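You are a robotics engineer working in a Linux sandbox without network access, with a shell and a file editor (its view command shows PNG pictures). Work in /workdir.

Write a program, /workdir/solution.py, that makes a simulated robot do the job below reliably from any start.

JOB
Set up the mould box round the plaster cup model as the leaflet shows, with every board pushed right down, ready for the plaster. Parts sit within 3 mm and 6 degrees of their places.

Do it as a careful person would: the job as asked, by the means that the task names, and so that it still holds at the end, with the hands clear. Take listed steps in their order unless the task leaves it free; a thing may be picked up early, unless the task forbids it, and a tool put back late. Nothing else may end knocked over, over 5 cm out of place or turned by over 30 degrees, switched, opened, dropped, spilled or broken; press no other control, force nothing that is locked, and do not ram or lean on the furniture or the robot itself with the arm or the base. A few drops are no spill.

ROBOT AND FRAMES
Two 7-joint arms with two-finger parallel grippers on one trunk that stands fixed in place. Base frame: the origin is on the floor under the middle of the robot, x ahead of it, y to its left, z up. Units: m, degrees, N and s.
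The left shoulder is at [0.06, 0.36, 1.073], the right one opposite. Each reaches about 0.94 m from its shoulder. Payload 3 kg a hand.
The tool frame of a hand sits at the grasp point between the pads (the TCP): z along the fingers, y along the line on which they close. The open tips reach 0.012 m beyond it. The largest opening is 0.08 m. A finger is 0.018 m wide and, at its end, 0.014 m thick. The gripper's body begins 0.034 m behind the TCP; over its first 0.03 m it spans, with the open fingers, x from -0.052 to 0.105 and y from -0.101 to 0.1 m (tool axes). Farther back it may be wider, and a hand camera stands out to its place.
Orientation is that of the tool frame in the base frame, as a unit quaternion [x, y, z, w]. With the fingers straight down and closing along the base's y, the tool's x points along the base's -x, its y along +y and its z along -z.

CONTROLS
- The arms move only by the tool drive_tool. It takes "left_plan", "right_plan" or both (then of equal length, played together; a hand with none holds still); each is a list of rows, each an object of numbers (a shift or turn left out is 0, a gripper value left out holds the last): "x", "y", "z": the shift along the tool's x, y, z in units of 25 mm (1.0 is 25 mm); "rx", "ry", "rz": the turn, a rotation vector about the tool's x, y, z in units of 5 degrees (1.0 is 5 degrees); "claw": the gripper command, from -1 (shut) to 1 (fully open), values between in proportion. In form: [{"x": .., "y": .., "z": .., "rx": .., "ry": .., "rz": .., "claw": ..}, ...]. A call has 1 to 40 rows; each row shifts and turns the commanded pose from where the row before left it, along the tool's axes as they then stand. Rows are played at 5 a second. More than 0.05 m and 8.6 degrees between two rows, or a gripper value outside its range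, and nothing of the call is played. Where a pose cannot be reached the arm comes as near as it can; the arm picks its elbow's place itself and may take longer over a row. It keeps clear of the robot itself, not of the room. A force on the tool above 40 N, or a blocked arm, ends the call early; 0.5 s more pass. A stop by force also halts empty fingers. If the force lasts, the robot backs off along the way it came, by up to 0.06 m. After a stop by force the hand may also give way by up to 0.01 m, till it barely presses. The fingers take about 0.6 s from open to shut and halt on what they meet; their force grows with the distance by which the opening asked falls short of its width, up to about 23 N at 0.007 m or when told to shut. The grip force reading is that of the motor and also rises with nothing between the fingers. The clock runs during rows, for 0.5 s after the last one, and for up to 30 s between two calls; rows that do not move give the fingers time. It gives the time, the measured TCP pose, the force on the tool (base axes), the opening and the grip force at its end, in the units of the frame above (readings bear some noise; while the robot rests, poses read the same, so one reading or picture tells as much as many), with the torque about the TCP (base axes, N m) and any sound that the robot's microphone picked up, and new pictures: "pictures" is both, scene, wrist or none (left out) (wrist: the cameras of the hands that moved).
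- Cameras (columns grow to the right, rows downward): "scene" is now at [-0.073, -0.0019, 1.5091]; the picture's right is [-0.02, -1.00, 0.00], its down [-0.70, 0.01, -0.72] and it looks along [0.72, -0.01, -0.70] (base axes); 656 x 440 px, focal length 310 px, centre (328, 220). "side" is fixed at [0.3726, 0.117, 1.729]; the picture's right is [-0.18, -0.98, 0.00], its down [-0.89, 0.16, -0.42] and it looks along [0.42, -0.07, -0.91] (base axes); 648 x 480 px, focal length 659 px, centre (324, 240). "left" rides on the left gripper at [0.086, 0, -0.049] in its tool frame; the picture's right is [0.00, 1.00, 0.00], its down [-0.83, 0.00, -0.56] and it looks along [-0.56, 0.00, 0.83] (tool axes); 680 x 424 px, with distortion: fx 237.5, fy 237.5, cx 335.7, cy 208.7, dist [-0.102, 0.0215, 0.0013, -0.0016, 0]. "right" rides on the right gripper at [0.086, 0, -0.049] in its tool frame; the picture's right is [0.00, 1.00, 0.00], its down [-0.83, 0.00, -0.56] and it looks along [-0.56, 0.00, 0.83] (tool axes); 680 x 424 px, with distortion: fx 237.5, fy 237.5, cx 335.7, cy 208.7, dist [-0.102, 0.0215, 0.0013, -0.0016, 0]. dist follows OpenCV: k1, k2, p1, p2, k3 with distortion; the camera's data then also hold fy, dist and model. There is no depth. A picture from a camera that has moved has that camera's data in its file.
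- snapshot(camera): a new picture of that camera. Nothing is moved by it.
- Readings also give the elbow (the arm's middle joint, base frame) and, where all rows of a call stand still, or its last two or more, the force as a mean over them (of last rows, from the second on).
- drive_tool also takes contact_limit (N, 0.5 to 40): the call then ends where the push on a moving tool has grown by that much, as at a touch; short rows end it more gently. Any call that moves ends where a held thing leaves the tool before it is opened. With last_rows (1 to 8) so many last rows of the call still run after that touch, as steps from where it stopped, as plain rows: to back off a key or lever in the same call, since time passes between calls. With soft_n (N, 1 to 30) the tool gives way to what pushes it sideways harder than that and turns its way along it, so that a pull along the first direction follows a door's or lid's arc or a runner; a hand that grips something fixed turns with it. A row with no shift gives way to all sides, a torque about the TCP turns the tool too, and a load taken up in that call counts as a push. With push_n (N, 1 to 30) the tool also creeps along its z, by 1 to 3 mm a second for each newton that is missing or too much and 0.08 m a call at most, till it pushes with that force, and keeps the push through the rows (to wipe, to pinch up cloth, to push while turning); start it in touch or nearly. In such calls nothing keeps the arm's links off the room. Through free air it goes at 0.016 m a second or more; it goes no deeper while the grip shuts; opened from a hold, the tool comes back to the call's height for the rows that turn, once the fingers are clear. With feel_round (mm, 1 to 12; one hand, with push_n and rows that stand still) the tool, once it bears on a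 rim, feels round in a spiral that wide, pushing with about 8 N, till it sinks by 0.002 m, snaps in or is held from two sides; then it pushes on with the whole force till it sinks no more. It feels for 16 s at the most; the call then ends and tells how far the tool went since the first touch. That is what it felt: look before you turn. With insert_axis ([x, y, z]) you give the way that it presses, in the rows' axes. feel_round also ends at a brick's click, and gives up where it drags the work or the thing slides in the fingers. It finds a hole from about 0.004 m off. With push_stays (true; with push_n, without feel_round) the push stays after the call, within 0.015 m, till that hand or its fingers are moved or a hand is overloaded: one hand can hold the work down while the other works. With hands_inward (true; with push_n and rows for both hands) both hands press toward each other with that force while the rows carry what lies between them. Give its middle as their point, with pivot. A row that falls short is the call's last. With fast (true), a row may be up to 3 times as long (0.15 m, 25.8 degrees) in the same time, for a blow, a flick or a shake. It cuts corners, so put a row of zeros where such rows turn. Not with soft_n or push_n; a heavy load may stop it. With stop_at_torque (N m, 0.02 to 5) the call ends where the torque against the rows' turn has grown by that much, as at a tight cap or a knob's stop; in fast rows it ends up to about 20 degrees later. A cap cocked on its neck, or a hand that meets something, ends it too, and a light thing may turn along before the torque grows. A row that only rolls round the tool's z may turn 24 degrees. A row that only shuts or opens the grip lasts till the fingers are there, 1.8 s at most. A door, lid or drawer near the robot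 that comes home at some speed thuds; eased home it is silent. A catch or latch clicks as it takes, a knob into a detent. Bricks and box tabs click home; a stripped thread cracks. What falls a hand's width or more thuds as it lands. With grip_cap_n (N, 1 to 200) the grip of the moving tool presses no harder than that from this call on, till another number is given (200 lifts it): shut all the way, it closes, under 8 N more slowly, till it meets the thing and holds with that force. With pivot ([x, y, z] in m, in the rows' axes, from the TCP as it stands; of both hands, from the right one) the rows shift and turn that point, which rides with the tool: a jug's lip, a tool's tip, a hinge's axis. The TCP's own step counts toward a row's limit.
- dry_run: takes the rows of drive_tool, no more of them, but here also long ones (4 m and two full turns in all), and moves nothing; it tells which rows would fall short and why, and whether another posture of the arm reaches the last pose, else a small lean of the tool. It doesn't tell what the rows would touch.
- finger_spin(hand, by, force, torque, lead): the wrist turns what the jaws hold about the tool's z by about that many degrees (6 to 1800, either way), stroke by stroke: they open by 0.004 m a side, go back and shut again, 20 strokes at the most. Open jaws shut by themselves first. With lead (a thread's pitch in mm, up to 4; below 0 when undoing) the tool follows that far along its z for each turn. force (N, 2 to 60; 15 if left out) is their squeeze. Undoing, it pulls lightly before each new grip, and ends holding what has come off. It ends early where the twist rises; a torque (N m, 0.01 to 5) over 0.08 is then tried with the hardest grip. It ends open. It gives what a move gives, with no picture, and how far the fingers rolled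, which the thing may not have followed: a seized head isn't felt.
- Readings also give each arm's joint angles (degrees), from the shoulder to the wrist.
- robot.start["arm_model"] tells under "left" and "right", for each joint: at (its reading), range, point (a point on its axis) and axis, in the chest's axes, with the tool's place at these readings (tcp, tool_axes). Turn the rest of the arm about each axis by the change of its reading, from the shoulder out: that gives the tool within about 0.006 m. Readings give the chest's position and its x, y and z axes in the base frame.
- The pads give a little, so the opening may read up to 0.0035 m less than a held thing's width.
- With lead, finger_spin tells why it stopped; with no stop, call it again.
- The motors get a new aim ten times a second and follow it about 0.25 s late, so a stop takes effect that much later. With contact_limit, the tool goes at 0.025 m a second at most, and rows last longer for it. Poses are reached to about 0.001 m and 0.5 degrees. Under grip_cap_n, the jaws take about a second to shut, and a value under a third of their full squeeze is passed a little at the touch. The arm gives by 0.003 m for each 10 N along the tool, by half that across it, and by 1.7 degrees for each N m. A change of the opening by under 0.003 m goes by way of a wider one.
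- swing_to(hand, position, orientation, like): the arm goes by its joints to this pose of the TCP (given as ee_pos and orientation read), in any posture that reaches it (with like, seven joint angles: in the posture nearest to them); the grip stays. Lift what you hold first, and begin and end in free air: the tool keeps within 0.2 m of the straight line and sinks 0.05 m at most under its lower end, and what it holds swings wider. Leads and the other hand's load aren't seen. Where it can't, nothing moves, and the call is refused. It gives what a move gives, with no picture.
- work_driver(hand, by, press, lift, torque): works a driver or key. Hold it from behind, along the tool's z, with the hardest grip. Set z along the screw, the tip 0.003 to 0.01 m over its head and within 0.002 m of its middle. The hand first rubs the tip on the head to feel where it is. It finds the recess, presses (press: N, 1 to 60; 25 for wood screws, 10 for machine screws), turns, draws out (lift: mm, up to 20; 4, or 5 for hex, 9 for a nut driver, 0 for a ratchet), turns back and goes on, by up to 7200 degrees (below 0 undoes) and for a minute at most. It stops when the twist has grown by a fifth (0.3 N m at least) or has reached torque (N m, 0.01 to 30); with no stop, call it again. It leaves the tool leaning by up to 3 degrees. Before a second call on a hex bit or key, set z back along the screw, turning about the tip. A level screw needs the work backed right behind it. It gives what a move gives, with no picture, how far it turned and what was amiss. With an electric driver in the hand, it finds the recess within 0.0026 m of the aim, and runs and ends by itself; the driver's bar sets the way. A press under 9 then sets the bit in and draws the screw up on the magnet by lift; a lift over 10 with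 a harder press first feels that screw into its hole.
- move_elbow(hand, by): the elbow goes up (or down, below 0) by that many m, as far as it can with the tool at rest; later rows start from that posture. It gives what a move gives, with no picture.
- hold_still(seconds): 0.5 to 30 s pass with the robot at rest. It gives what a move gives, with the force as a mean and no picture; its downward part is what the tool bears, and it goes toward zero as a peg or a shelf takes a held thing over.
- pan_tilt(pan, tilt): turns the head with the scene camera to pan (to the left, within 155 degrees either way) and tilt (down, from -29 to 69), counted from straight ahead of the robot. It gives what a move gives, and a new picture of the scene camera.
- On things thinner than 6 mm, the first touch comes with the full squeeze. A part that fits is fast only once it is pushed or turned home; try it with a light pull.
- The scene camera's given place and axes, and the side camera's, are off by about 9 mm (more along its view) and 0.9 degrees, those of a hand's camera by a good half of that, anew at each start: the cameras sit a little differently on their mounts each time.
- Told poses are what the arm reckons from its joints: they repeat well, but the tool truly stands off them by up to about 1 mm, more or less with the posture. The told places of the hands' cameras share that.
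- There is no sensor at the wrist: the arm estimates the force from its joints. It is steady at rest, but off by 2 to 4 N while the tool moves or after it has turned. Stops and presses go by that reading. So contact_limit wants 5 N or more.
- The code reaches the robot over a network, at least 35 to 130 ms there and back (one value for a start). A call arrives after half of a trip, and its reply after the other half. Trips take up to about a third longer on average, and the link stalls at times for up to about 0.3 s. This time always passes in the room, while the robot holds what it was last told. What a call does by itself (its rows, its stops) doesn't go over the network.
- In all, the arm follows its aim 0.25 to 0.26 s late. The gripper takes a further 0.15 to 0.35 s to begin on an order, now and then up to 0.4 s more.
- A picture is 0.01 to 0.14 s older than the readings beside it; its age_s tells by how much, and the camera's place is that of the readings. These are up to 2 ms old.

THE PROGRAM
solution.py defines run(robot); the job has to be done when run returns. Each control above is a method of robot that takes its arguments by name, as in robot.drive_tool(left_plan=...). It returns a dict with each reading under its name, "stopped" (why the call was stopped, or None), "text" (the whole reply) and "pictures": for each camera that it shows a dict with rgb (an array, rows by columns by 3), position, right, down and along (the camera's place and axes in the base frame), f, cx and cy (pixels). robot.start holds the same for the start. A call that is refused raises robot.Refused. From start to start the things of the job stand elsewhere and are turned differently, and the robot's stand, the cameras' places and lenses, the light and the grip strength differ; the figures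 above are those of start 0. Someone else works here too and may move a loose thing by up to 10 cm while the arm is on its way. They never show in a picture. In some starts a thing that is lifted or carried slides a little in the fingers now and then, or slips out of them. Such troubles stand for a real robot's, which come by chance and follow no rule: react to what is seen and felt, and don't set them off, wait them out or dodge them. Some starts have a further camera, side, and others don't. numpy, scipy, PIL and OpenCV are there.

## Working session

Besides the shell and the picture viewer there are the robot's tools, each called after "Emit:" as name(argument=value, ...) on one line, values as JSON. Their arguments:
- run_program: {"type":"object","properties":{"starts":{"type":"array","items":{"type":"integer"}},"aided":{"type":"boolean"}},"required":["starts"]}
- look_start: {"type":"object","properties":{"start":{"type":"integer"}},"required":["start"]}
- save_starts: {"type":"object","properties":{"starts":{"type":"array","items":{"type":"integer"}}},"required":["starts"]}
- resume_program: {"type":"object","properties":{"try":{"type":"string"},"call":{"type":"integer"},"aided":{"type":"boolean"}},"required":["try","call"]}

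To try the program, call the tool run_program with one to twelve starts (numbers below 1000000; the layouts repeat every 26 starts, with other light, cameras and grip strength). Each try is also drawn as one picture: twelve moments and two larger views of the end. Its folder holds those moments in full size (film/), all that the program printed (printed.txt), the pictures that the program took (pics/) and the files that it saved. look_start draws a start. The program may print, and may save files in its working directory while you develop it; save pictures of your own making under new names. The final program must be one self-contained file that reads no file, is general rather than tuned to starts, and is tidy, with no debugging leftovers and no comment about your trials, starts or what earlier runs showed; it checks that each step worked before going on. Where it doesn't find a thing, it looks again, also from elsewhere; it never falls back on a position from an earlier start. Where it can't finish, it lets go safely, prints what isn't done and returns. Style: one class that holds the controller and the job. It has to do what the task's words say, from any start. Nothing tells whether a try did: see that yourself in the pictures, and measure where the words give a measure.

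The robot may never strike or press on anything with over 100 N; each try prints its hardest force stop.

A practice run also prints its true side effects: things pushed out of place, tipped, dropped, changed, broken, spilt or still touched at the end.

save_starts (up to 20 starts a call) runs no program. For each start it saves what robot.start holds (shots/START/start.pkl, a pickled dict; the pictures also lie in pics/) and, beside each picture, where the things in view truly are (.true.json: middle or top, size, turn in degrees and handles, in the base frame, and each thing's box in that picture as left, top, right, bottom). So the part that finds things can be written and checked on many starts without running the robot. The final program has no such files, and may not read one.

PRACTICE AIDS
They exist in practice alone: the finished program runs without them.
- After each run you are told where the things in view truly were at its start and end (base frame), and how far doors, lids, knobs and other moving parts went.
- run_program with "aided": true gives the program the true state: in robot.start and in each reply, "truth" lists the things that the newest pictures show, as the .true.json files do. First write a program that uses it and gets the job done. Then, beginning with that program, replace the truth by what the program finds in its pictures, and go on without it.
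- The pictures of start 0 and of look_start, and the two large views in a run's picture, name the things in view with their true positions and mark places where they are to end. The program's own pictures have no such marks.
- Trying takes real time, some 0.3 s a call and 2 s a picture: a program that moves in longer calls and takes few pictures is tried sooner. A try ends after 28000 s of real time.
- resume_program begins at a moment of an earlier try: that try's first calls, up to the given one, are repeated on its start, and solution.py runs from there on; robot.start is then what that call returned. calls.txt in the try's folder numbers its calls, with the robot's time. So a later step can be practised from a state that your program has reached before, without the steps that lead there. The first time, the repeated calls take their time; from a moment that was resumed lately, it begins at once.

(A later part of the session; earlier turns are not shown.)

Emit:
run_program(starts=[0,1,4,8,11,12,14,18,20,21,22,24], aided=true)

```text
start 0: the program ran to its end; ended at 54 s after 42 calls; force stops 0; side effects: none; picture: runs/007_start0/film.png
truly, at the start (base frame, m): casting plate middle [0.782, 0.047, 0.769], turned -91.0 degrees; mould key middle [0.647, 0.167, 0.748], turned -118.0 degrees; mould key middle [0.78, 0.175, 0.748], turned -90.0 degrees; mould key middle [0.853, 0.247, 0.748], turned -115.0 degrees; mould key middle [0.818, 0.172, 0.748], turned -67.0 degrees; pouring collar middle [0.761, 0.305, 0.746], turned -82.0 degrees; plaster cup model middle [0.622, 0.101, 0.766], turned -95.0 degrees; foot ring middle [0.63, 0.023, 0.745], turned -92.0 degrees; pale cottle board middle [0.758, -0.115, 0.788], turned -2.0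 degrees; dark cottle board middle [0.757, -0.152, 0.788], turned -2.0 degrees; pale cottle board middle [0.755, -0.189, 0.788], turned -2.0 degrees; dark cottle board middle [0.754, -0.226, 0.788], turned -2.0 degrees; bridge bar middle [0.759, -0.078, 0.763], turned -2.0 degrees; board rack middle [0.757, -0.152, 0.751], turned -92.0 degrees; colour pot middle [0.715, 0.392, 0.75], turned -84.0 degrees; colour pot middle [0.805, 0.39, 0.75], turned -84.0 degrees
truly, at the end (base frame, m): casting plate middle [0.782, 0.047, 0.769], turned -91.0 degrees; mould key middle [0.647, 0.167, 0.748], turned -118.0 degrees; mould key middle [0.78, 0.175, 0.748], turned -90.0 degrees; mould key middle [0.853, 0.247, 0.748], turned -115.0 degrees; mould key middle [0.818, 0.172, 0.748], turned -67.0 degrees; pouring collar middle [0.761, 0.305, 0.746], turned -82.0 degrees; plaster cup model middle [0.622, 0.101, 0.766], turned -95.0 degrees; foot ring middle [0.63, 0.023, 0.745], turned -92.0 degrees; pale cottle board middle [0.758, -0.115, 0.788], turned -2.0 degrees; dark cottle board middle [0.757, -0.152, 0.788], turned -2.0 degrees; pale cottle board middle [0.755, -0.189, 0.788], turned -2.0 degrees; dark cottle board middle [0.754, -0.226, 0.788], turned -2.0 degrees; bridge bar middle [0.759, -0.078, 0.763], turned -2.0 degrees; brown mailer right front ear middle [0.615, 0.547, 0.741], turned to -0.0 degrees (shut 90.0, open 0.0); colour pot middle [0.715, 0.392, 0.75], turned -84.0 degrees; brown mailer right inner wall middle [0.697, 0.484, 0.741], turned to 0.0 degrees (shut 90.0, open 0.0)
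truly, parts that move: brown mailer right inner wall turns from 90 (shut) to 0 (open) degrees: 0 at the start, 0 to 0 on the way, 0 at the end; brown mailer right front ear turns from 90 (shut) to 0 (open) degrees: -0 at the start, -0 to -0 on the way, -0 at the end
plate [0.776 0.048 0.74 ] 0.0

start 1: the program ran to its end; ended at 57 s after 42 calls; force stops 0; side effects: none; picture: runs/007_start1/film.png
truly, at the start (base frame, m): casting plate middle [0.79, 0.073, 0.769], turned -101.0 degrees; mould key middle [0.719, 0.254, 0.748], turned -71.0 degrees; mould key middle [0.86, 0.273, 0.748], turned -127.0 degrees; mould key middle [0.727, 0.212, 0.748], turned -98.0 degrees; mould key middle [0.885, 0.213, 0.748], turned -73.0 degrees; pouring collar middle [0.599, 0.184, 0.746], turned -87.0 degrees; plaster cup model middle [0.629, 0.106, 0.766], turned -80.0 degrees; foot ring middle [0.618, -0.041, 0.745], turned -75.0 degrees; pale cottle board middle [0.729, -0.12, 0.788], turned -8.0 degrees; dark cottle board middle [0.724, -0.157, 0.788], turned -8.0 degrees; pale cottle board middle [0.718, -0.194, 0.788], turned -8.0 degrees; dark cottle board middle [0.713, -0.23, 0.788], turned -8.0 degrees; bridge bar middle [0.734, -0.084, 0.763], turned -8.0 degrees; board rack middle [0.724, -0.157, 0.751], turned -98.0 degrees; colour pot middle [0.715, 0.392, 0.75], turned -84.0 degrees
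truly, at the end (base frame, m): casting plate middle [0.79, 0.073, 0.769], turned -101.0 degrees; mould key middle [0.719, 0.254, 0.748], turned -71.0 degrees; mould key middle [0.86, 0.273, 0.748], turned -127.0 degrees; mould key middle [0.727, 0.212, 0.748], turned -98.0 degrees; mould key middle [0.885, 0.213, 0.748], turned -73.0 degrees; pouring collar middle [0.599, 0.184, 0.746], turned -87.0 degrees; plaster cup model middle [0.629, 0.106, 0.766], turned -80.0 degrees; foot ring middle [0.618, -0.041, 0.745], turned -75.0 degrees; pale cottle board middle [0.729, -0.12, 0.788], turned -8.0 degrees; dark cottle board middle [0.724, -0.157, 0.788], turned -8.0 degrees; pale cottle board middle [0.718, -0.194, 0.788], turned -8.0 degrees; dark cottle board middle [0.713, -0.23, 0.788], turned -8.0 degrees; bridge bar middle [0.734, -0.084, 0.763], turned -8.0 degrees; brown mailer right front ear middle [0.615, 0.547, 0.741], turned to -0.0 degrees (shut 90.0, open 0.0); colour pot middle [0.715, 0.392, 0.75], turned -84.0 degrees; brown mailer right inner wall middle [0.697, 0.484, 0.741], turned to 0.0 degrees (shut 90.0, open 0.0)
truly, parts that move: brown mailer right inner wall turns from 90 (shut) to 0 (open) degrees: 0 at the start, 0 to 0 on the way, 0 at the end; brown mailer right front ear turns from 90 (shut) to 0 (open) degrees: -0 at the start, -0 to -0 on the way, -0 at the end
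plate [0.752 0.09  0.74 ] 80.0

start 4: the program ran to its end; ended at 55 s after 42 calls; force stops 0; side effects: none; picture: runs/007_start4/film.png
truly, at the start (base frame, m): casting plate middle [0.807, 0.092, 0.769], turned -84.0 degrees; mould key middle [0.793, 0.28, 0.748], turned -61.0 degrees; mould key middle [0.676, 0.181, 0.748], turned -121.0 degrees; mould key middle [0.746, 0.265, 0.748], turned -72.0 degrees; mould key middle [0.845, 0.226, 0.748], turned -84.0 degrees; pouring collar middle [0.668, 0.276, 0.746], turned -116.0 degrees; plaster cup model middle [0.615, 0.103, 0.766], turned -72.0 degrees; foot ring middle [0.643, -0.054, 0.745], turned -81.0 degrees; pale cottle board middle [0.832, -0.097, 0.788], turned -9.0 degrees; dark cottle board middle [0.826, -0.133, 0.788], turned -9.0 degrees; pale cottle board middle [0.82, -0.17, 0.788], turned -9.0 degrees; dark cottle board middle [0.814, -0.206, 0.788], turned -9.0 degrees; bridge bar middle [0.838, -0.06, 0.763], turned -9.0 degrees; colour pot middle [0.715, 0.392, 0.75], turned -84.0 degrees; board rack middle [0.826, -0.133, 0.751], turned -99.0 degrees; brown mailer right inner wall middle [0.697, 0.484, 0.741], turned to 0.0 degrees (shut 90.0, open 0.0)
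truly, at the end (base frame, m): casting plate middle [0.807, 0.092, 0.769], turned -84.0 degrees; mould key middle [0.793, 0.28, 0.748], turned -61.0 degrees; mould key middle [0.676, 0.181, 0.748], turned -121.0 degrees; mould key middle [0.746, 0.265, 0.748], turned -72.0 degrees; mould key middle [0.845, 0.226, 0.748], turned -84.0 degrees; pouring collar middle [0.668, 0.276, 0.746], turned -116.0 degrees; plaster cup model middle [0.615, 0.103, 0.766], turned -72.0 degrees; foot ring middle [0.643, -0.054, 0.745], turned -81.0 degrees; pale cottle board middle [0.832, -0.097, 0.788], turned -9.0 degrees; dark cottle board middle [0.826, -0.133, 0.788], turned -9.0 degrees; pale cottle board middle [0.82, -0.17, 0.788], turned -9.0 degrees; dark cottle board middle [0.814, -0.206, 0.788], turned -9.0 degrees; bridge bar middle [0.838, -0.06, 0.763], turned -9.0 degrees; brown mailer right front ear middle [0.616, 0.547, 0.741], turned to -0.0 degrees (shut 90.0, open 0.0); colour pot middle [0.715, 0.392, 0.75], turned -84.0 degrees; brown mailer right inner wall middle [0.697, 0.484, 0.741], turned to 0.0 degrees (shut 90.0, open 0.0)
truly, parts that move: brown mailer right inner wall turns from 90 (shut) to 0 (open) degrees: 0 at the start, 0 to 0 on the way, 0 at the end; brown mailer right front ear turns from 90 (shut) to 0 (open) degrees: -0 at the start, -0 to -0 on the way, -0 at the end
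plate [0.77  0.108 0.74 ] 0.0

start 8: the program ran to its end; ended at 56 s after 42 calls; force stops 0; side effects: none; picture: runs/007_start8/film.png
truly, at the start (base frame, m): casting plate middle [0.833, 0.063, 0.769], turned -84.0 degrees; mould key middle [0.634, 0.208, 0.748], turned -77.0 degrees; mould key middle [0.704, 0.168, 0.748], turned -119.0 degrees; mould key middle [0.738, 0.227, 0.748], turned -117.0 degrees; mould key middle [0.851, 0.287, 0.748], turned -90.0 degrees; pouring collar middle [0.748, 0.305, 0.746], turned -122.0 degrees; plaster cup model middle [0.618, 0.088, 0.766], turned -111.0 degrees; foot ring middle [0.601, 0.014, 0.745], turned -56.0 degrees; pale cottle board middle [0.785, -0.114, 0.788], turned 3.0 degrees; dark cottle board middle [0.787, -0.151, 0.788], turned 3.0 degrees; pale cottle board middle [0.789, -0.188, 0.788], turned 3.0 degrees; dark cottle board middle [0.791, -0.225, 0.788], turned 3.0 degrees; bridge bar middle [0.783, -0.077, 0.763], turned 3.0 degrees; colour pot middle [0.715, 0.392, 0.75], turned -84.0 degrees; brown mailer right inner wall middle [0.697, 0.484, 0.741], turned to 0.0 degrees (shut 90.0, open 0.0); brown mailer right front ear middle [0.616, 0.547, 0.741], turned to -0.0 degrees (shut 90.0, open 0.0)
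truly, at the end (base frame, m): casting plate middle [0.833, 0.063, 0.769], turned -84.0 degrees; mould key middle [0.634, 0.208, 0.748], turned -77.0 degrees; mould key middle [0.704, 0.168, 0.748], turned -119.0 degrees; mould key middle [0.738, 0.227, 0.748], turned -117.0 degrees; mould key middle [0.851, 0.287, 0.748], turned -90.0 degrees; pouring collar middle [0.748, 0.305, 0.746], turned -122.0 degrees; plaster cup model middle [0.618, 0.088, 0.766], turned -111.0 degrees; foot ring middle [0.601, 0.014, 0.745], turned -56.0 degrees; pale cottle board middle [0.785, -0.114, 0.788], turned 3.0 degrees; dark cottle board middle [0.787, -0.151, 0.788], turned 3.0 degrees; pale cottle board middle [0.789, -0.188, 0.788], turned 3.0 degrees; dark cottle board middle [0.791, -0.225, 0.788], turned 3.0 degrees; bridge bar middle [0.783, -0.077, 0.763], turned 3.0 degrees; brown mailer right front ear middle [0.616, 0.547, 0.741], turned to -0.0 degrees (shut 90.0, open 0.0); colour pot middle [0.715, 0.392, 0.75], turned -84.0 degrees; brown mailer right inner wall middle [0.697, 0.484, 0.741], turned to 0.0 degrees (shut 90.0, open 0.0)
truly, parts that move: brown mailer right inner wall turns from 90 (shut) to 0 (open) degrees: 0 at the start, 0 to 0 on the way, 0 at the end; brown mailer right front ear turns from 90 (shut) to 0 (open) degrees: -0 at the start, -0 to -0 on the way, -0 at the end
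plate [0.854 0.066 0.74 ] 0.0

start 11: the program ran to its end; ended at 54 s after 42 calls; force stops 0; side effects: none; picture: runs/007_start11/film.png
truly, at the start (base frame, m): casting plate middle [0.79, 0.064, 0.769], turned -85.0 degrees; mould key middle [0.746, 0.21, 0.748], turned -67.0 degrees; mould key middle [0.741, 0.257, 0.748], turned -122.0 degrees; mould key middle [0.819, 0.26, 0.748], turned -72.0 degrees; mould key middle [0.882, 0.276, 0.748], turned -93.0 degrees; pouring collar middle [0.674, 0.217, 0.746], turned -96.0 degrees; plaster cup model middle [0.612, 0.095, 0.766], turned -98.0 degrees; foot ring middle [0.654, 0.032, 0.745], turned -87.0 degrees; pale cottle board middle [0.818, -0.125, 0.788], turned 8.0 degrees; dark cottle board middle [0.823, -0.161, 0.788], turned 8.0 degrees; pale cottle board middle [0.828, -0.198, 0.788], turned 8.0 degrees; dark cottle board middle [0.833, -0.235, 0.788], turned 8.0 degrees; bridge bar middle [0.813, -0.088, 0.763], turned 8.0 degrees; colour pot middle [0.715, 0.392, 0.75], turned -84.0 degrees; board rack middle [0.823, -0.161, 0.751], turned -82.0 degrees; colour pot middle [0.805, 0.39, 0.75], turned -84.0 degrees
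truly, at the end (base frame, m): casting plate middle [0.79, 0.064, 0.769], turned -85.0 degrees; mould key middle [0.746, 0.21, 0.748], turned -67.0 degrees; mould key middle [0.741, 0.257, 0.748], turned -122.0 degrees; mould key middle [0.819, 0.26, 0.748], turned -72.0 degrees; mould key middle [0.882, 0.276, 0.748], turned -93.0 degrees; pouring collar middle [0.674, 0.217, 0.746], turned -96.0 degrees; plaster cup model middle [0.612, 0.095, 0.766], turned -98.0 degrees; foot ring middle [0.654, 0.032, 0.745], turned -87.0 degrees; pale cottle board middle [0.818, -0.125, 0.788], turned 8.0 degrees; dark cottle board middle [0.823, -0.161, 0.788], turned 8.0 degrees; pale cottle board middle [0.828, -0.198, 0.788], turned 8.0 degrees; dark cottle board middle [0.833, -0.235, 0.788], turned 8.0 degrees; bridge bar middle [0.813, -0.088, 0.763], turned 8.0 degrees; brown mailer right front ear middle [0.616, 0.547, 0.741], turned to -0.0 degrees (shut 90.0, open 0.0); colour pot middle [0.715, 0.392, 0.75], turned -84.0 degrees; brown mailer right inner wall middle [0.697, 0.484, 0.741], turned to 0.0 degrees (shut 90.0, open 0.0)
truly, parts that move: brown mailer right inner wall turns from 90 (shut) to 0 (open) degrees: 0 at the start, 0 to 0 on the way, 0 at the end; brown mailer right front ear turns from 90 (shut) to 0 (open) degrees: -0 at the start, -0 to -0 on the way, -0 at the end
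plate [0.794 0.078 0.74 ] 0.0

start 12: the program ran to its end; ended at 54 s after 42 calls; force stops 0; side effects: none; picture: runs/007_start12/film.png
truly, at the start (base frame, m): casting plate middle [0.778, 0.082, 0.769], turned -89.0 degrees; mould key middle [0.821, 0.29, 0.748], turned -64.0 degrees; mould key middle [0.758, 0.209, 0.748], turned -72.0 degrees; mould key middle [0.713, 0.226, 0.748], turned -81.0 degrees; mould key middle [0.877, 0.241, 0.748], turned -103.0 degrees; pouring collar middle [0.643, 0.259, 0.746], turned -103.0 degrees; plaster cup model middle [0.607, 0.118, 0.766], turned -105.0 degrees; foot ring middle [0.628, 0.03, 0.745], turned -62.0 degrees; pale cottle board middle [0.695, -0.079, 0.788], turned 0.0 degrees; dark cottle board middle [0.695, -0.116, 0.788], turned 0.0 degrees; pale cottle board middle [0.695, -0.153, 0.788], turned 0.0 degrees; dark cottle board middle [0.695, -0.19, 0.788], turned 0.0 degrees; bridge bar middle [0.695, -0.042, 0.763], turned 0.0 degrees; board rack middle [0.695, -0.116, 0.751], turned -90.0 degrees; colour pot middle [0.715, 0.392, 0.75], turned -84.0 degrees; brown mailer right inner wall middle [0.697, 0.484, 0.741], turned to 0.0 degrees (shut 90.0, open 0.0)
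truly, at the end (base frame, m): casting plate middle [0.778, 0.082, 0.769], turned -89.0 degrees; mould key middle [0.821, 0.29, 0.748], turned -64.0 degrees; mould key middle [0.758, 0.209, 0.748], turned -72.0 degrees; mould key middle [0.713, 0.226, 0.748], turned -81.0 degrees; mould key middle [0.877, 0.241, 0.748], turned -103.0 degrees; pouring collar middle [0.643, 0.259, 0.746], turned -103.0 degrees; plaster cup model middle [0.607, 0.118, 0.766], turned -105.0 degrees; foot ring middle [0.628, 0.03, 0.745], turned -62.0 degrees; pale cottle board middle [0.695, -0.079, 0.788], turned 0.0 degrees; dark cottle board middle [0.695, -0.116, 0.788], turned 0.0 degrees; pale cottle board middle [0.695, -0.153, 0.788], turned 0.0 degrees; dark cottle board middle [0.695, -0.19, 0.788], turned 0.0 degrees; bridge bar middle [0.695, -0.042, 0.763], turned 0.0 degrees; brown mailer right front ear middle [0.615, 0.547, 0.741], turned to -0.0 degrees (shut 90.0, open 0.0); colour pot middle [0.715, 0.392, 0.75], turned -84.0 degrees; brown mailer right inner wall middle [0.697, 0.484, 0.741], turned to 0.0 degrees (shut 90.0, open 0.0)
truly, parts that move: brown mailer right inner wall turns from 90 (shut) to 0 (open) degrees: 0 at the start, 0 to 0 on the way, 0 at the end; brown mailer right front ear turns from 90 (shut) to 0 (open) degrees: -0 at the start, -0 to -0 on the way, -0 at the end
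plate [0.764 0.072 0.74 ] 0.0

start 14: the program ran to its end; ended at 55 s after 42 calls; force stops 0; side effects: none; picture: runs/007_start14/film.png
truly, at the start (base frame, m): casting plate middle [0.776, 0.087, 0.769], turned -90.0 degrees; mould key middle [0.743, 0.212, 0.748], turned -98.0 degrees; mould key middle [0.922, 0.164, 0.748], turned -59.0 degrees; mould key middle [0.805, 0.223, 0.748], turned -120.0 degrees; mould key middle [0.856, 0.285, 0.748], turned -92.0 degrees; pouring collar middle [0.62, 0.216, 0.746], turned -64.0 degrees; plaster cup model middle [0.629, 0.113, 0.766], turned -68.0 degrees; foot ring middle [0.652, -0.082, 0.745], turned -61.0 degrees; pale cottle board middle [0.772, -0.118, 0.788], turned 4.0 degrees; dark cottle board middle [0.774, -0.155, 0.788], turned 4.0 degrees; pale cottle board middle [0.777, -0.192, 0.788], turned 4.0 degrees; dark cottle board middle [0.779, -0.229, 0.788], turned 4.0 degrees; bridge bar middle [0.77, -0.081, 0.763], turned 4.0 degrees; board rack middle [0.774, -0.155, 0.751], turned -86.0 degrees; colour pot middle [0.715, 0.392, 0.75], turned -84.0 degrees; brown mailer right inner wall middle [0.697, 0.484, 0.741], turned to 0.0 degrees (shut 90.0, open 0.0)
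truly, at the end (base frame, m): casting plate middle [0.776, 0.087, 0.769], turned -90.0 degrees; mould key middle [0.743, 0.212, 0.748], turned -98.0 degrees; mould key middle [0.922, 0.164, 0.748], turned -59.0 degrees; mould key middle [0.805, 0.223, 0.748], turned -120.0 degrees; mould key middle [0.856, 0.285, 0.748], turned -92.0 degrees; pouring collar middle [0.62, 0.216, 0.746], turned -64.0 degrees; plaster cup model middle [0.629, 0.113, 0.766], turned -68.0 degrees; foot ring middle [0.652, -0.082, 0.745], turned -61.0 degrees; pale cottle board middle [0.772, -0.118, 0.788], turned 4.0 degrees; dark cottle board middle [0.774, -0.155, 0.788], turned 4.0 degrees; pale cottle board middle [0.777, -0.192, 0.788], turned 4.0 degrees; dark cottle board middle [0.779, -0.229, 0.788], turned 4.0 degrees; bridge bar middle [0.77, -0.081, 0.763], turned 4.0 degrees; brown mailer right front ear middle [0.616, 0.547, 0.741], turned to -0.0 degrees (shut 90.0, open 0.0); colour pot middle [0.715, 0.392, 0.75], turned -84.0 degrees; brown mailer right inner wall middle [0.697, 0.484, 0.741], turned to 0.0 degrees (shut 90.0, open 0.0)
truly, parts that move: brown mailer right inner wall turns from 90 (shut) to 0 (open) degrees: 0 at the start, 0 to 0 on the way, 0 at the end; brown mailer right front ear turns from 90 (shut) to 0 (open) degrees: -0 at the start, -0 to -0 on the way, -0 at the end
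plate [0.8   0.084 0.74 ] 0.0

start 18: the program ran to its end; ended at 56 s after 42 calls; force stops 0; side effects: none; picture: runs/007_start18/film.png
truly, at the start (base frame, m): casting plate middle [0.686, -0.092, 0.769], turned -179.0 degrees; mould key middle [0.877, -0.044, 0.748], turned -160.0 degrees; mould key middle [0.801, 0.03, 0.748], turned 168.0 degrees; mould key middle [0.803, -0.26, 0.748], turned -174.0 degrees; mould key middle [0.814, -0.094, 0.748], turned 154.0 degrees; pouring collar middle [0.874, 0.028, 0.746], turned 172.0 degrees; plaster cup model middle [0.699, 0.066, 0.766], turned -157.0 degrees; foot ring middle [0.585, 0.098, 0.745], turned -175.0 degrees; pale cottle board middle [0.498, -0.022, 0.788], turned -75.0 degrees; dark cottle board middle [0.463, -0.032, 0.788], turned -75.0 degrees; pale cottle board middle [0.427, -0.042, 0.788], turned -75.0 degrees; dark cottle board middle [0.391, -0.052, 0.788], turned -75.0 degrees; bridge bar middle [0.534, -0.012, 0.763], turned -75.0 degrees; mould box leaflet middle [0.65, -0.413, 0.873], turned 180.0 degrees; board rack middle [0.463, -0.032, 0.751], turned -165.0 degrees
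truly, at the end (base frame, m): casting plate middle [0.686, -0.092, 0.769], turned -179.0 degrees; mould key middle [0.877, -0.044, 0.748], turned -160.0 degrees; mould key middle [0.801, 0.03, 0.748], turned 168.0 degrees; mould key middle [0.803, -0.26, 0.748], turned -174.0 degrees; mould key middle [0.814, -0.094, 0.748], turned 154.0 degrees; pouring collar middle [0.874, 0.028, 0.746], turned 172.0 degrees; plaster cup model middle [0.699, 0.066, 0.766], turned -157.0 degrees; foot ring middle [0.585, 0.098, 0.745], turned -175.0 degrees; pale cottle board middle [0.498, -0.022, 0.788], turned -75.0 degrees; dark cottle board middle [0.463, -0.032, 0.788], turned -75.0 degrees; pale cottle board middle [0.427, -0.042, 0.788], turned -75.0 degrees; dark cottle board middle [0.391, -0.052, 0.788], turned -75.0 degrees; bridge bar middle [0.534, -0.012, 0.763], turned -75.0 degrees; mould box leaflet middle [0.65, -0.413, 0.873], turned 180.0 degrees
plate [ 0.704 -0.108  0.74 ] 0.0

start 20: the program ran to its end; ended at 56 s after 42 calls; force stops 0; side effects: none; picture: runs/007_start20/film.png
truly, at the start (base frame, m): casting plate middle [0.815, 0.072, 0.769], turned -74.0 degrees; mould key middle [0.732, 0.268, 0.748], turned -87.0 degrees; mould key middle [0.757, 0.218, 0.748], turned -110.0 degrees; mould key middle [0.812, 0.279, 0.748], turned -76.0 degrees; mould key middle [0.91, 0.23, 0.748], turned -71.0 degrees; pouring collar middle [0.665, 0.265, 0.746], turned -69.0 degrees; plaster cup model middle [0.597, 0.121, 0.766], turned -103.0 degrees; foot ring middle [0.647, -0.002, 0.745], turned -87.0 degrees; pale cottle board middle [0.704, -0.127, 0.788], turned -9.0 degrees; dark cottle board middle [0.699, -0.164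, 0.788], turned -9.0 degrees; pale cottle board middle [0.693, -0.2, 0.788], turned -9.0 degrees; dark cottle board middle [0.688, -0.237, 0.788], turned -9.0 degrees; bridge bar middle [0.71, -0.091, 0.763], turned -9.0 degrees; board rack middle [0.699, -0.164, 0.751], turned -99.0 degrees; colour pot middle [0.715, 0.392, 0.75], turned -84.0 degrees; brown mailer right inner wall middle [0.697, 0.484, 0.741], turned to 0.0 degrees (shut 90.0, open 0.0)
truly, at the end (base frame, m): casting plate middle [0.815, 0.072, 0.769], turned -74.0 degrees; mould key middle [0.732, 0.268, 0.748], turned -87.0 degrees; mould key middle [0.757, 0.218, 0.748], turned -110.0 degrees; mould key middle [0.812, 0.279, 0.748], turned -76.0 degrees; mould key middle [0.91, 0.23, 0.748], turned -71.0 degrees; pouring collar middle [0.665, 0.265, 0.746], turned -69.0 degrees; plaster cup model middle [0.597, 0.121, 0.766], turned -103.0 degrees; foot ring middle [0.647, -0.002, 0.745], turned -87.0 degrees; pale cottle board middle [0.704, -0.127, 0.788], turned -9.0 degrees; dark cottle board middle [0.699, -0.164, 0.788], turned -9.0 degrees; pale cottle board middle [0.693, -0.2, 0.788], turned -9.0 degrees; dark cottle board middle [0.688, -0.237, 0.788], turned -9.0 degrees; bridge bar middle [0.71, -0.091, 0.763], turned -9.0 degrees; brown mailer right front ear middle [0.616, 0.547, 0.741], turned to -0.0 degrees (shut 90.0, open 0.0); colour pot middle [0.715, 0.392, 0.75], turned -84.0 degrees; brown mailer right inner wall middle [0.697, 0.484, 0.741], turned to 0.0 degrees (shut 90.0, open 0.0)
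truly, parts that move: brown mailer right inner wall turns from 90 (shut) to 0 (open) degrees: 0 at the start, 0 to 0 on the way, 0 at the end; brown mailer right front ear turns from 90 (shut) to 0 (open) degrees: -0 at the start, -0 to -0 on the way, -0 at the end
plate [0.764 0.084 0.74 ] 20.0

start 21: the program ran to its end; ended at 54 s after 42 calls; force stops 0; side effects: none; picture: runs/007_start21/film.png
truly, at the start (base frame, m): casting plate middle [0.806, 0.082, 0.769], turned -107.0 degrees; mould key middle [0.773, 0.271, 0.748], turned -60.0 degrees; mould key middle [0.705, 0.233, 0.748], turned -99.0 degrees; mould key middle [0.784, 0.226, 0.748], turned -112.0 degrees; mould key middle [0.864, 0.26, 0.748], turned -119.0 degrees; pouring collar middle [0.63, 0.227, 0.746], turned -61.0 degrees; plaster cup model middle [0.643, 0.084, 0.766], turned -90.0 degrees; foot ring middle [0.673, -0.093, 0.745], turned -124.0 degrees; pale cottle board middle [0.799, -0.121, 0.788], turned 13.0 degrees; dark cottle board middle [0.807, -0.157, 0.788], turned 13.0 degrees; pale cottle board middle [0.816, -0.193, 0.788], turned 13.0 degrees; dark cottle board middle [0.824, -0.229, 0.788], turned 13.0 degrees; bridge bar middle [0.791, -0.085, 0.763], turned 13.0 degrees; board rack middle [0.807, -0.157, 0.751], turned -77.0 degrees; colour pot middle [0.715, 0.392, 0.75], turned -84.0 degrees
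truly, at the end (base frame, m): casting plate middle [0.806, 0.082, 0.769], turned -107.0 degrees; mould key middle [0.773, 0.271, 0.748], turned -60.0 degrees; mould key middle [0.705, 0.233, 0.748], turned -99.0 degrees; mould key middle [0.784, 0.226, 0.748], turned -112.0 degrees; mould key middle [0.864, 0.26, 0.748], turned -119.0 degrees; pouring collar middle [0.63, 0.227, 0.746], turned -61.0 degrees; plaster cup model middle [0.643, 0.084, 0.766], turned -90.0 degrees; foot ring middle [0.673, -0.093, 0.745], turned -124.0 degrees; pale cottle board middle [0.799, -0.121, 0.788], turned 13.0 degrees; dark cottle board middle [0.807, -0.157, 0.788], turned 13.0 degrees; pale cottle board middle [0.816, -0.193, 0.788], turned 13.0 degrees; dark cottle board middle [0.824, -0.229, 0.788], turned 13.0 degrees; bridge bar middle [0.791, -0.085, 0.763], turned 13.0 degrees; brown mailer right front ear middle [0.616, 0.547, 0.741], turned to -0.0 degrees (shut 90.0, open 0.0); colour pot middle [0.715, 0.392, 0.75], turned -84.0 degrees; brown mailer right inner wall middle [0.697, 0.484, 0.741], turned to 0.0 degrees (shut 90.0, open 0.0)
truly, parts that move: brown mailer right inner wall turns from 90 (shut) to 0 (open) degrees: 0 at the start, 0 to 0 on the way, 0 at the end; brown mailer right front ear turns from 90 (shut) to 0 (open) degrees: -0 at the start, -0 to -0 on the way, -0 at the end
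plate [0.77  0.072 0.74 ] 70.0

start 22: the program ran to its end; ended at 54 s after 42 calls; force stops 0; side effects: none; picture: runs/007_start22/film.png
truly, at the start (base frame, m): casting plate middle [0.792, 0.087, 0.769], turned -83.0 degrees; mould key middle [0.735, 0.221, 0.748], turned -88.0 degrees; mould key middle [0.852, 0.278, 0.748], turned -50.0 degrees; mould key middle [0.756, 0.263, 0.748], turned -120.0 degrees; mould key middle [0.923, 0.255, 0.748], turned -127.0 degrees; pouring collar middle [0.604, 0.211, 0.746], turned -84.0 degrees; plaster cup model middle [0.635, 0.123, 0.766], turned -102.0 degrees; foot ring middle [0.638, -0.015, 0.745], turned -117.0 degrees; pale cottle board middle [0.72, -0.12, 0.788], turned -11.0 degrees; dark cottle board middle [0.713, -0.156, 0.788], turned -11.0 degrees; pale cottle board middle [0.707, -0.193, 0.788], turned -11.0 degrees; dark cottle board middle [0.7, -0.229, 0.788], turned -11.0 degrees; bridge bar middle [0.727, -0.084, 0.763], turned -11.0 degrees; board rack middle [0.713, -0.156, 0.751], turned -101.0 degrees; colour pot middle [0.715, 0.392, 0.75], turned -84.0 degrees; brown mailer right inner wall middle [0.697, 0.484, 0.741], turned to 0.0 degrees (shut 90.0, open 0.0)
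truly, at the end (base frame, m): casting plate middle [0.888, 0.076, 0.769], turned -84.0 degrees; mould key middle [0.735, 0.221, 0.748], turned -88.0 degrees; mould key middle [0.852, 0.278, 0.748], turned -50.0 degrees; mould key middle [0.756, 0.263, 0.748], turned -120.0 degrees; mould key middle [0.923, 0.255, 0.748], turned -127.0 degrees; pouring collar middle [0.604, 0.211, 0.746], turned -84.0 degrees; plaster cup model middle [0.635, 0.123, 0.766], turned -102.0 degrees; foot ring middle [0.638, -0.015, 0.745], turned -117.0 degrees; pale cottle board middle [0.72, -0.12, 0.788], turned -11.0 degrees; dark cottle board middle [0.713, -0.156, 0.788], turned -11.0 degrees; pale cottle board middle [0.707, -0.193, 0.788], turned -11.0 degrees; dark cottle board middle [0.7, -0.229, 0.788], turned -11.0 degrees; bridge bar middle [0.727, -0.084, 0.763], turned -11.0 degrees; brown mailer right front ear middle [0.616, 0.547, 0.741], turned to -0.0 degrees (shut 90.0, open 0.0); colour pot middle [0.715, 0.392, 0.75], turned -84.0 degrees; brown mailer right inner wall middle [0.697, 0.484, 0.741], turned to 0.0 degrees (shut 90.0, open 0.0)
truly, parts that move: brown mailer right inner wall turns from 90 (shut) to 0 (open) degrees: 0 at the start, 0 to 0 on the way, 0 at the end; brown mailer right front ear turns from 90 (shut) to 0 (open) degrees: -0 at the start, -0 to -0 on the way, -0 at the end
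plate [0.794 0.084 0.74 ] 0.0

start 24: the program ran to its end; ended at 55 s after 42 calls; force stops 0; side effects: none; picture: runs/007_start24/film.png
truly, at the start (base frame, m): casting plate middle [0.791, 0.059, 0.769], turned -98.0 degrees; mould key middle [0.679, 0.215, 0.748], turned -80.0 degrees; mould key middle [0.801, 0.246, 0.748], turned -111.0 degrees; mould key middle [0.756, 0.244, 0.748], turned -55.0 degrees; mould key middle [0.872, 0.288, 0.748], turned -126.0 degrees; pouring collar middle [0.725, 0.305, 0.746], turned -87.0 degrees; plaster cup model middle [0.601, 0.124, 0.766], turned -82.0 degrees; foot ring middle [0.611, 0.024, 0.745], turned -110.0 degrees; pale cottle board middle [0.798, -0.119, 0.788], turned 5.0 degrees; dark cottle board middle [0.801, -0.155, 0.788], turned 5.0 degrees; pale cottle board middle [0.804, -0.192, 0.788], turned 5.0 degrees; dark cottle board middle [0.807, -0.229, 0.788], turned 5.0 degrees; bridge bar middle [0.795, -0.082, 0.763], turned 5.0 degrees; colour pot middle [0.715, 0.392, 0.75], turned -84.0 degrees; board rack middle [0.801, -0.155, 0.751], turned -85.0 degrees; brown mailer right inner wall middle [0.697, 0.484, 0.741], turned to 0.0 degrees (shut 90.0, open 0.0)
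truly, at the end (base frame, m): casting plate middle [0.791, 0.059, 0.769], turned -98.0 degrees; mould key middle [0.679, 0.215, 0.748], turned -80.0 degrees; mould key middle [0.801, 0.246, 0.748], turned -111.0 degrees; mould key middle [0.756, 0.244, 0.748], turned -55.0 degrees; mould key middle [0.872, 0.288, 0.748], turned -126.0 degrees; pouring collar middle [0.725, 0.305, 0.746], turned -87.0 degrees; plaster cup model middle [0.601, 0.124, 0.766], turned -82.0 degrees; foot ring middle [0.611, 0.024, 0.745], turned -110.0 degrees; pale cottle board middle [0.798, -0.119, 0.788], turned 5.0 degrees; dark cottle board middle [0.801, -0.155, 0.788], turned 5.0 degrees; pale cottle board middle [0.804, -0.192, 0.788], turned 5.0 degrees; dark cottle board middle [0.807, -0.229, 0.788], turned 5.0 degrees; bridge bar middle [0.795, -0.082, 0.763], turned 5.0 degrees; brown mailer right front ear middle [0.616, 0.547, 0.741], turned to -0.0 degrees (shut 90.0, open 0.0); colour pot middle [0.715, 0.392, 0.75], turned -84.0 degrees; brown mailer right inner wall middle [0.697, 0.484, 0.741], turned to 0.0 degrees (shut 90.0, open 0.0)
truly, parts that move: brown mailer right inner wall turns from 90 (shut) to 0 (open) degrees: 0 at the start, 0 to 0 on the way, 0 at the end; brown mailer right front ear turns from 90 (shut) to 0 (open) degrees: -0 at the start, -0 to -0 on the way, -0 at the end
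plate [0.824 0.066 0.74 ] 80.0
```

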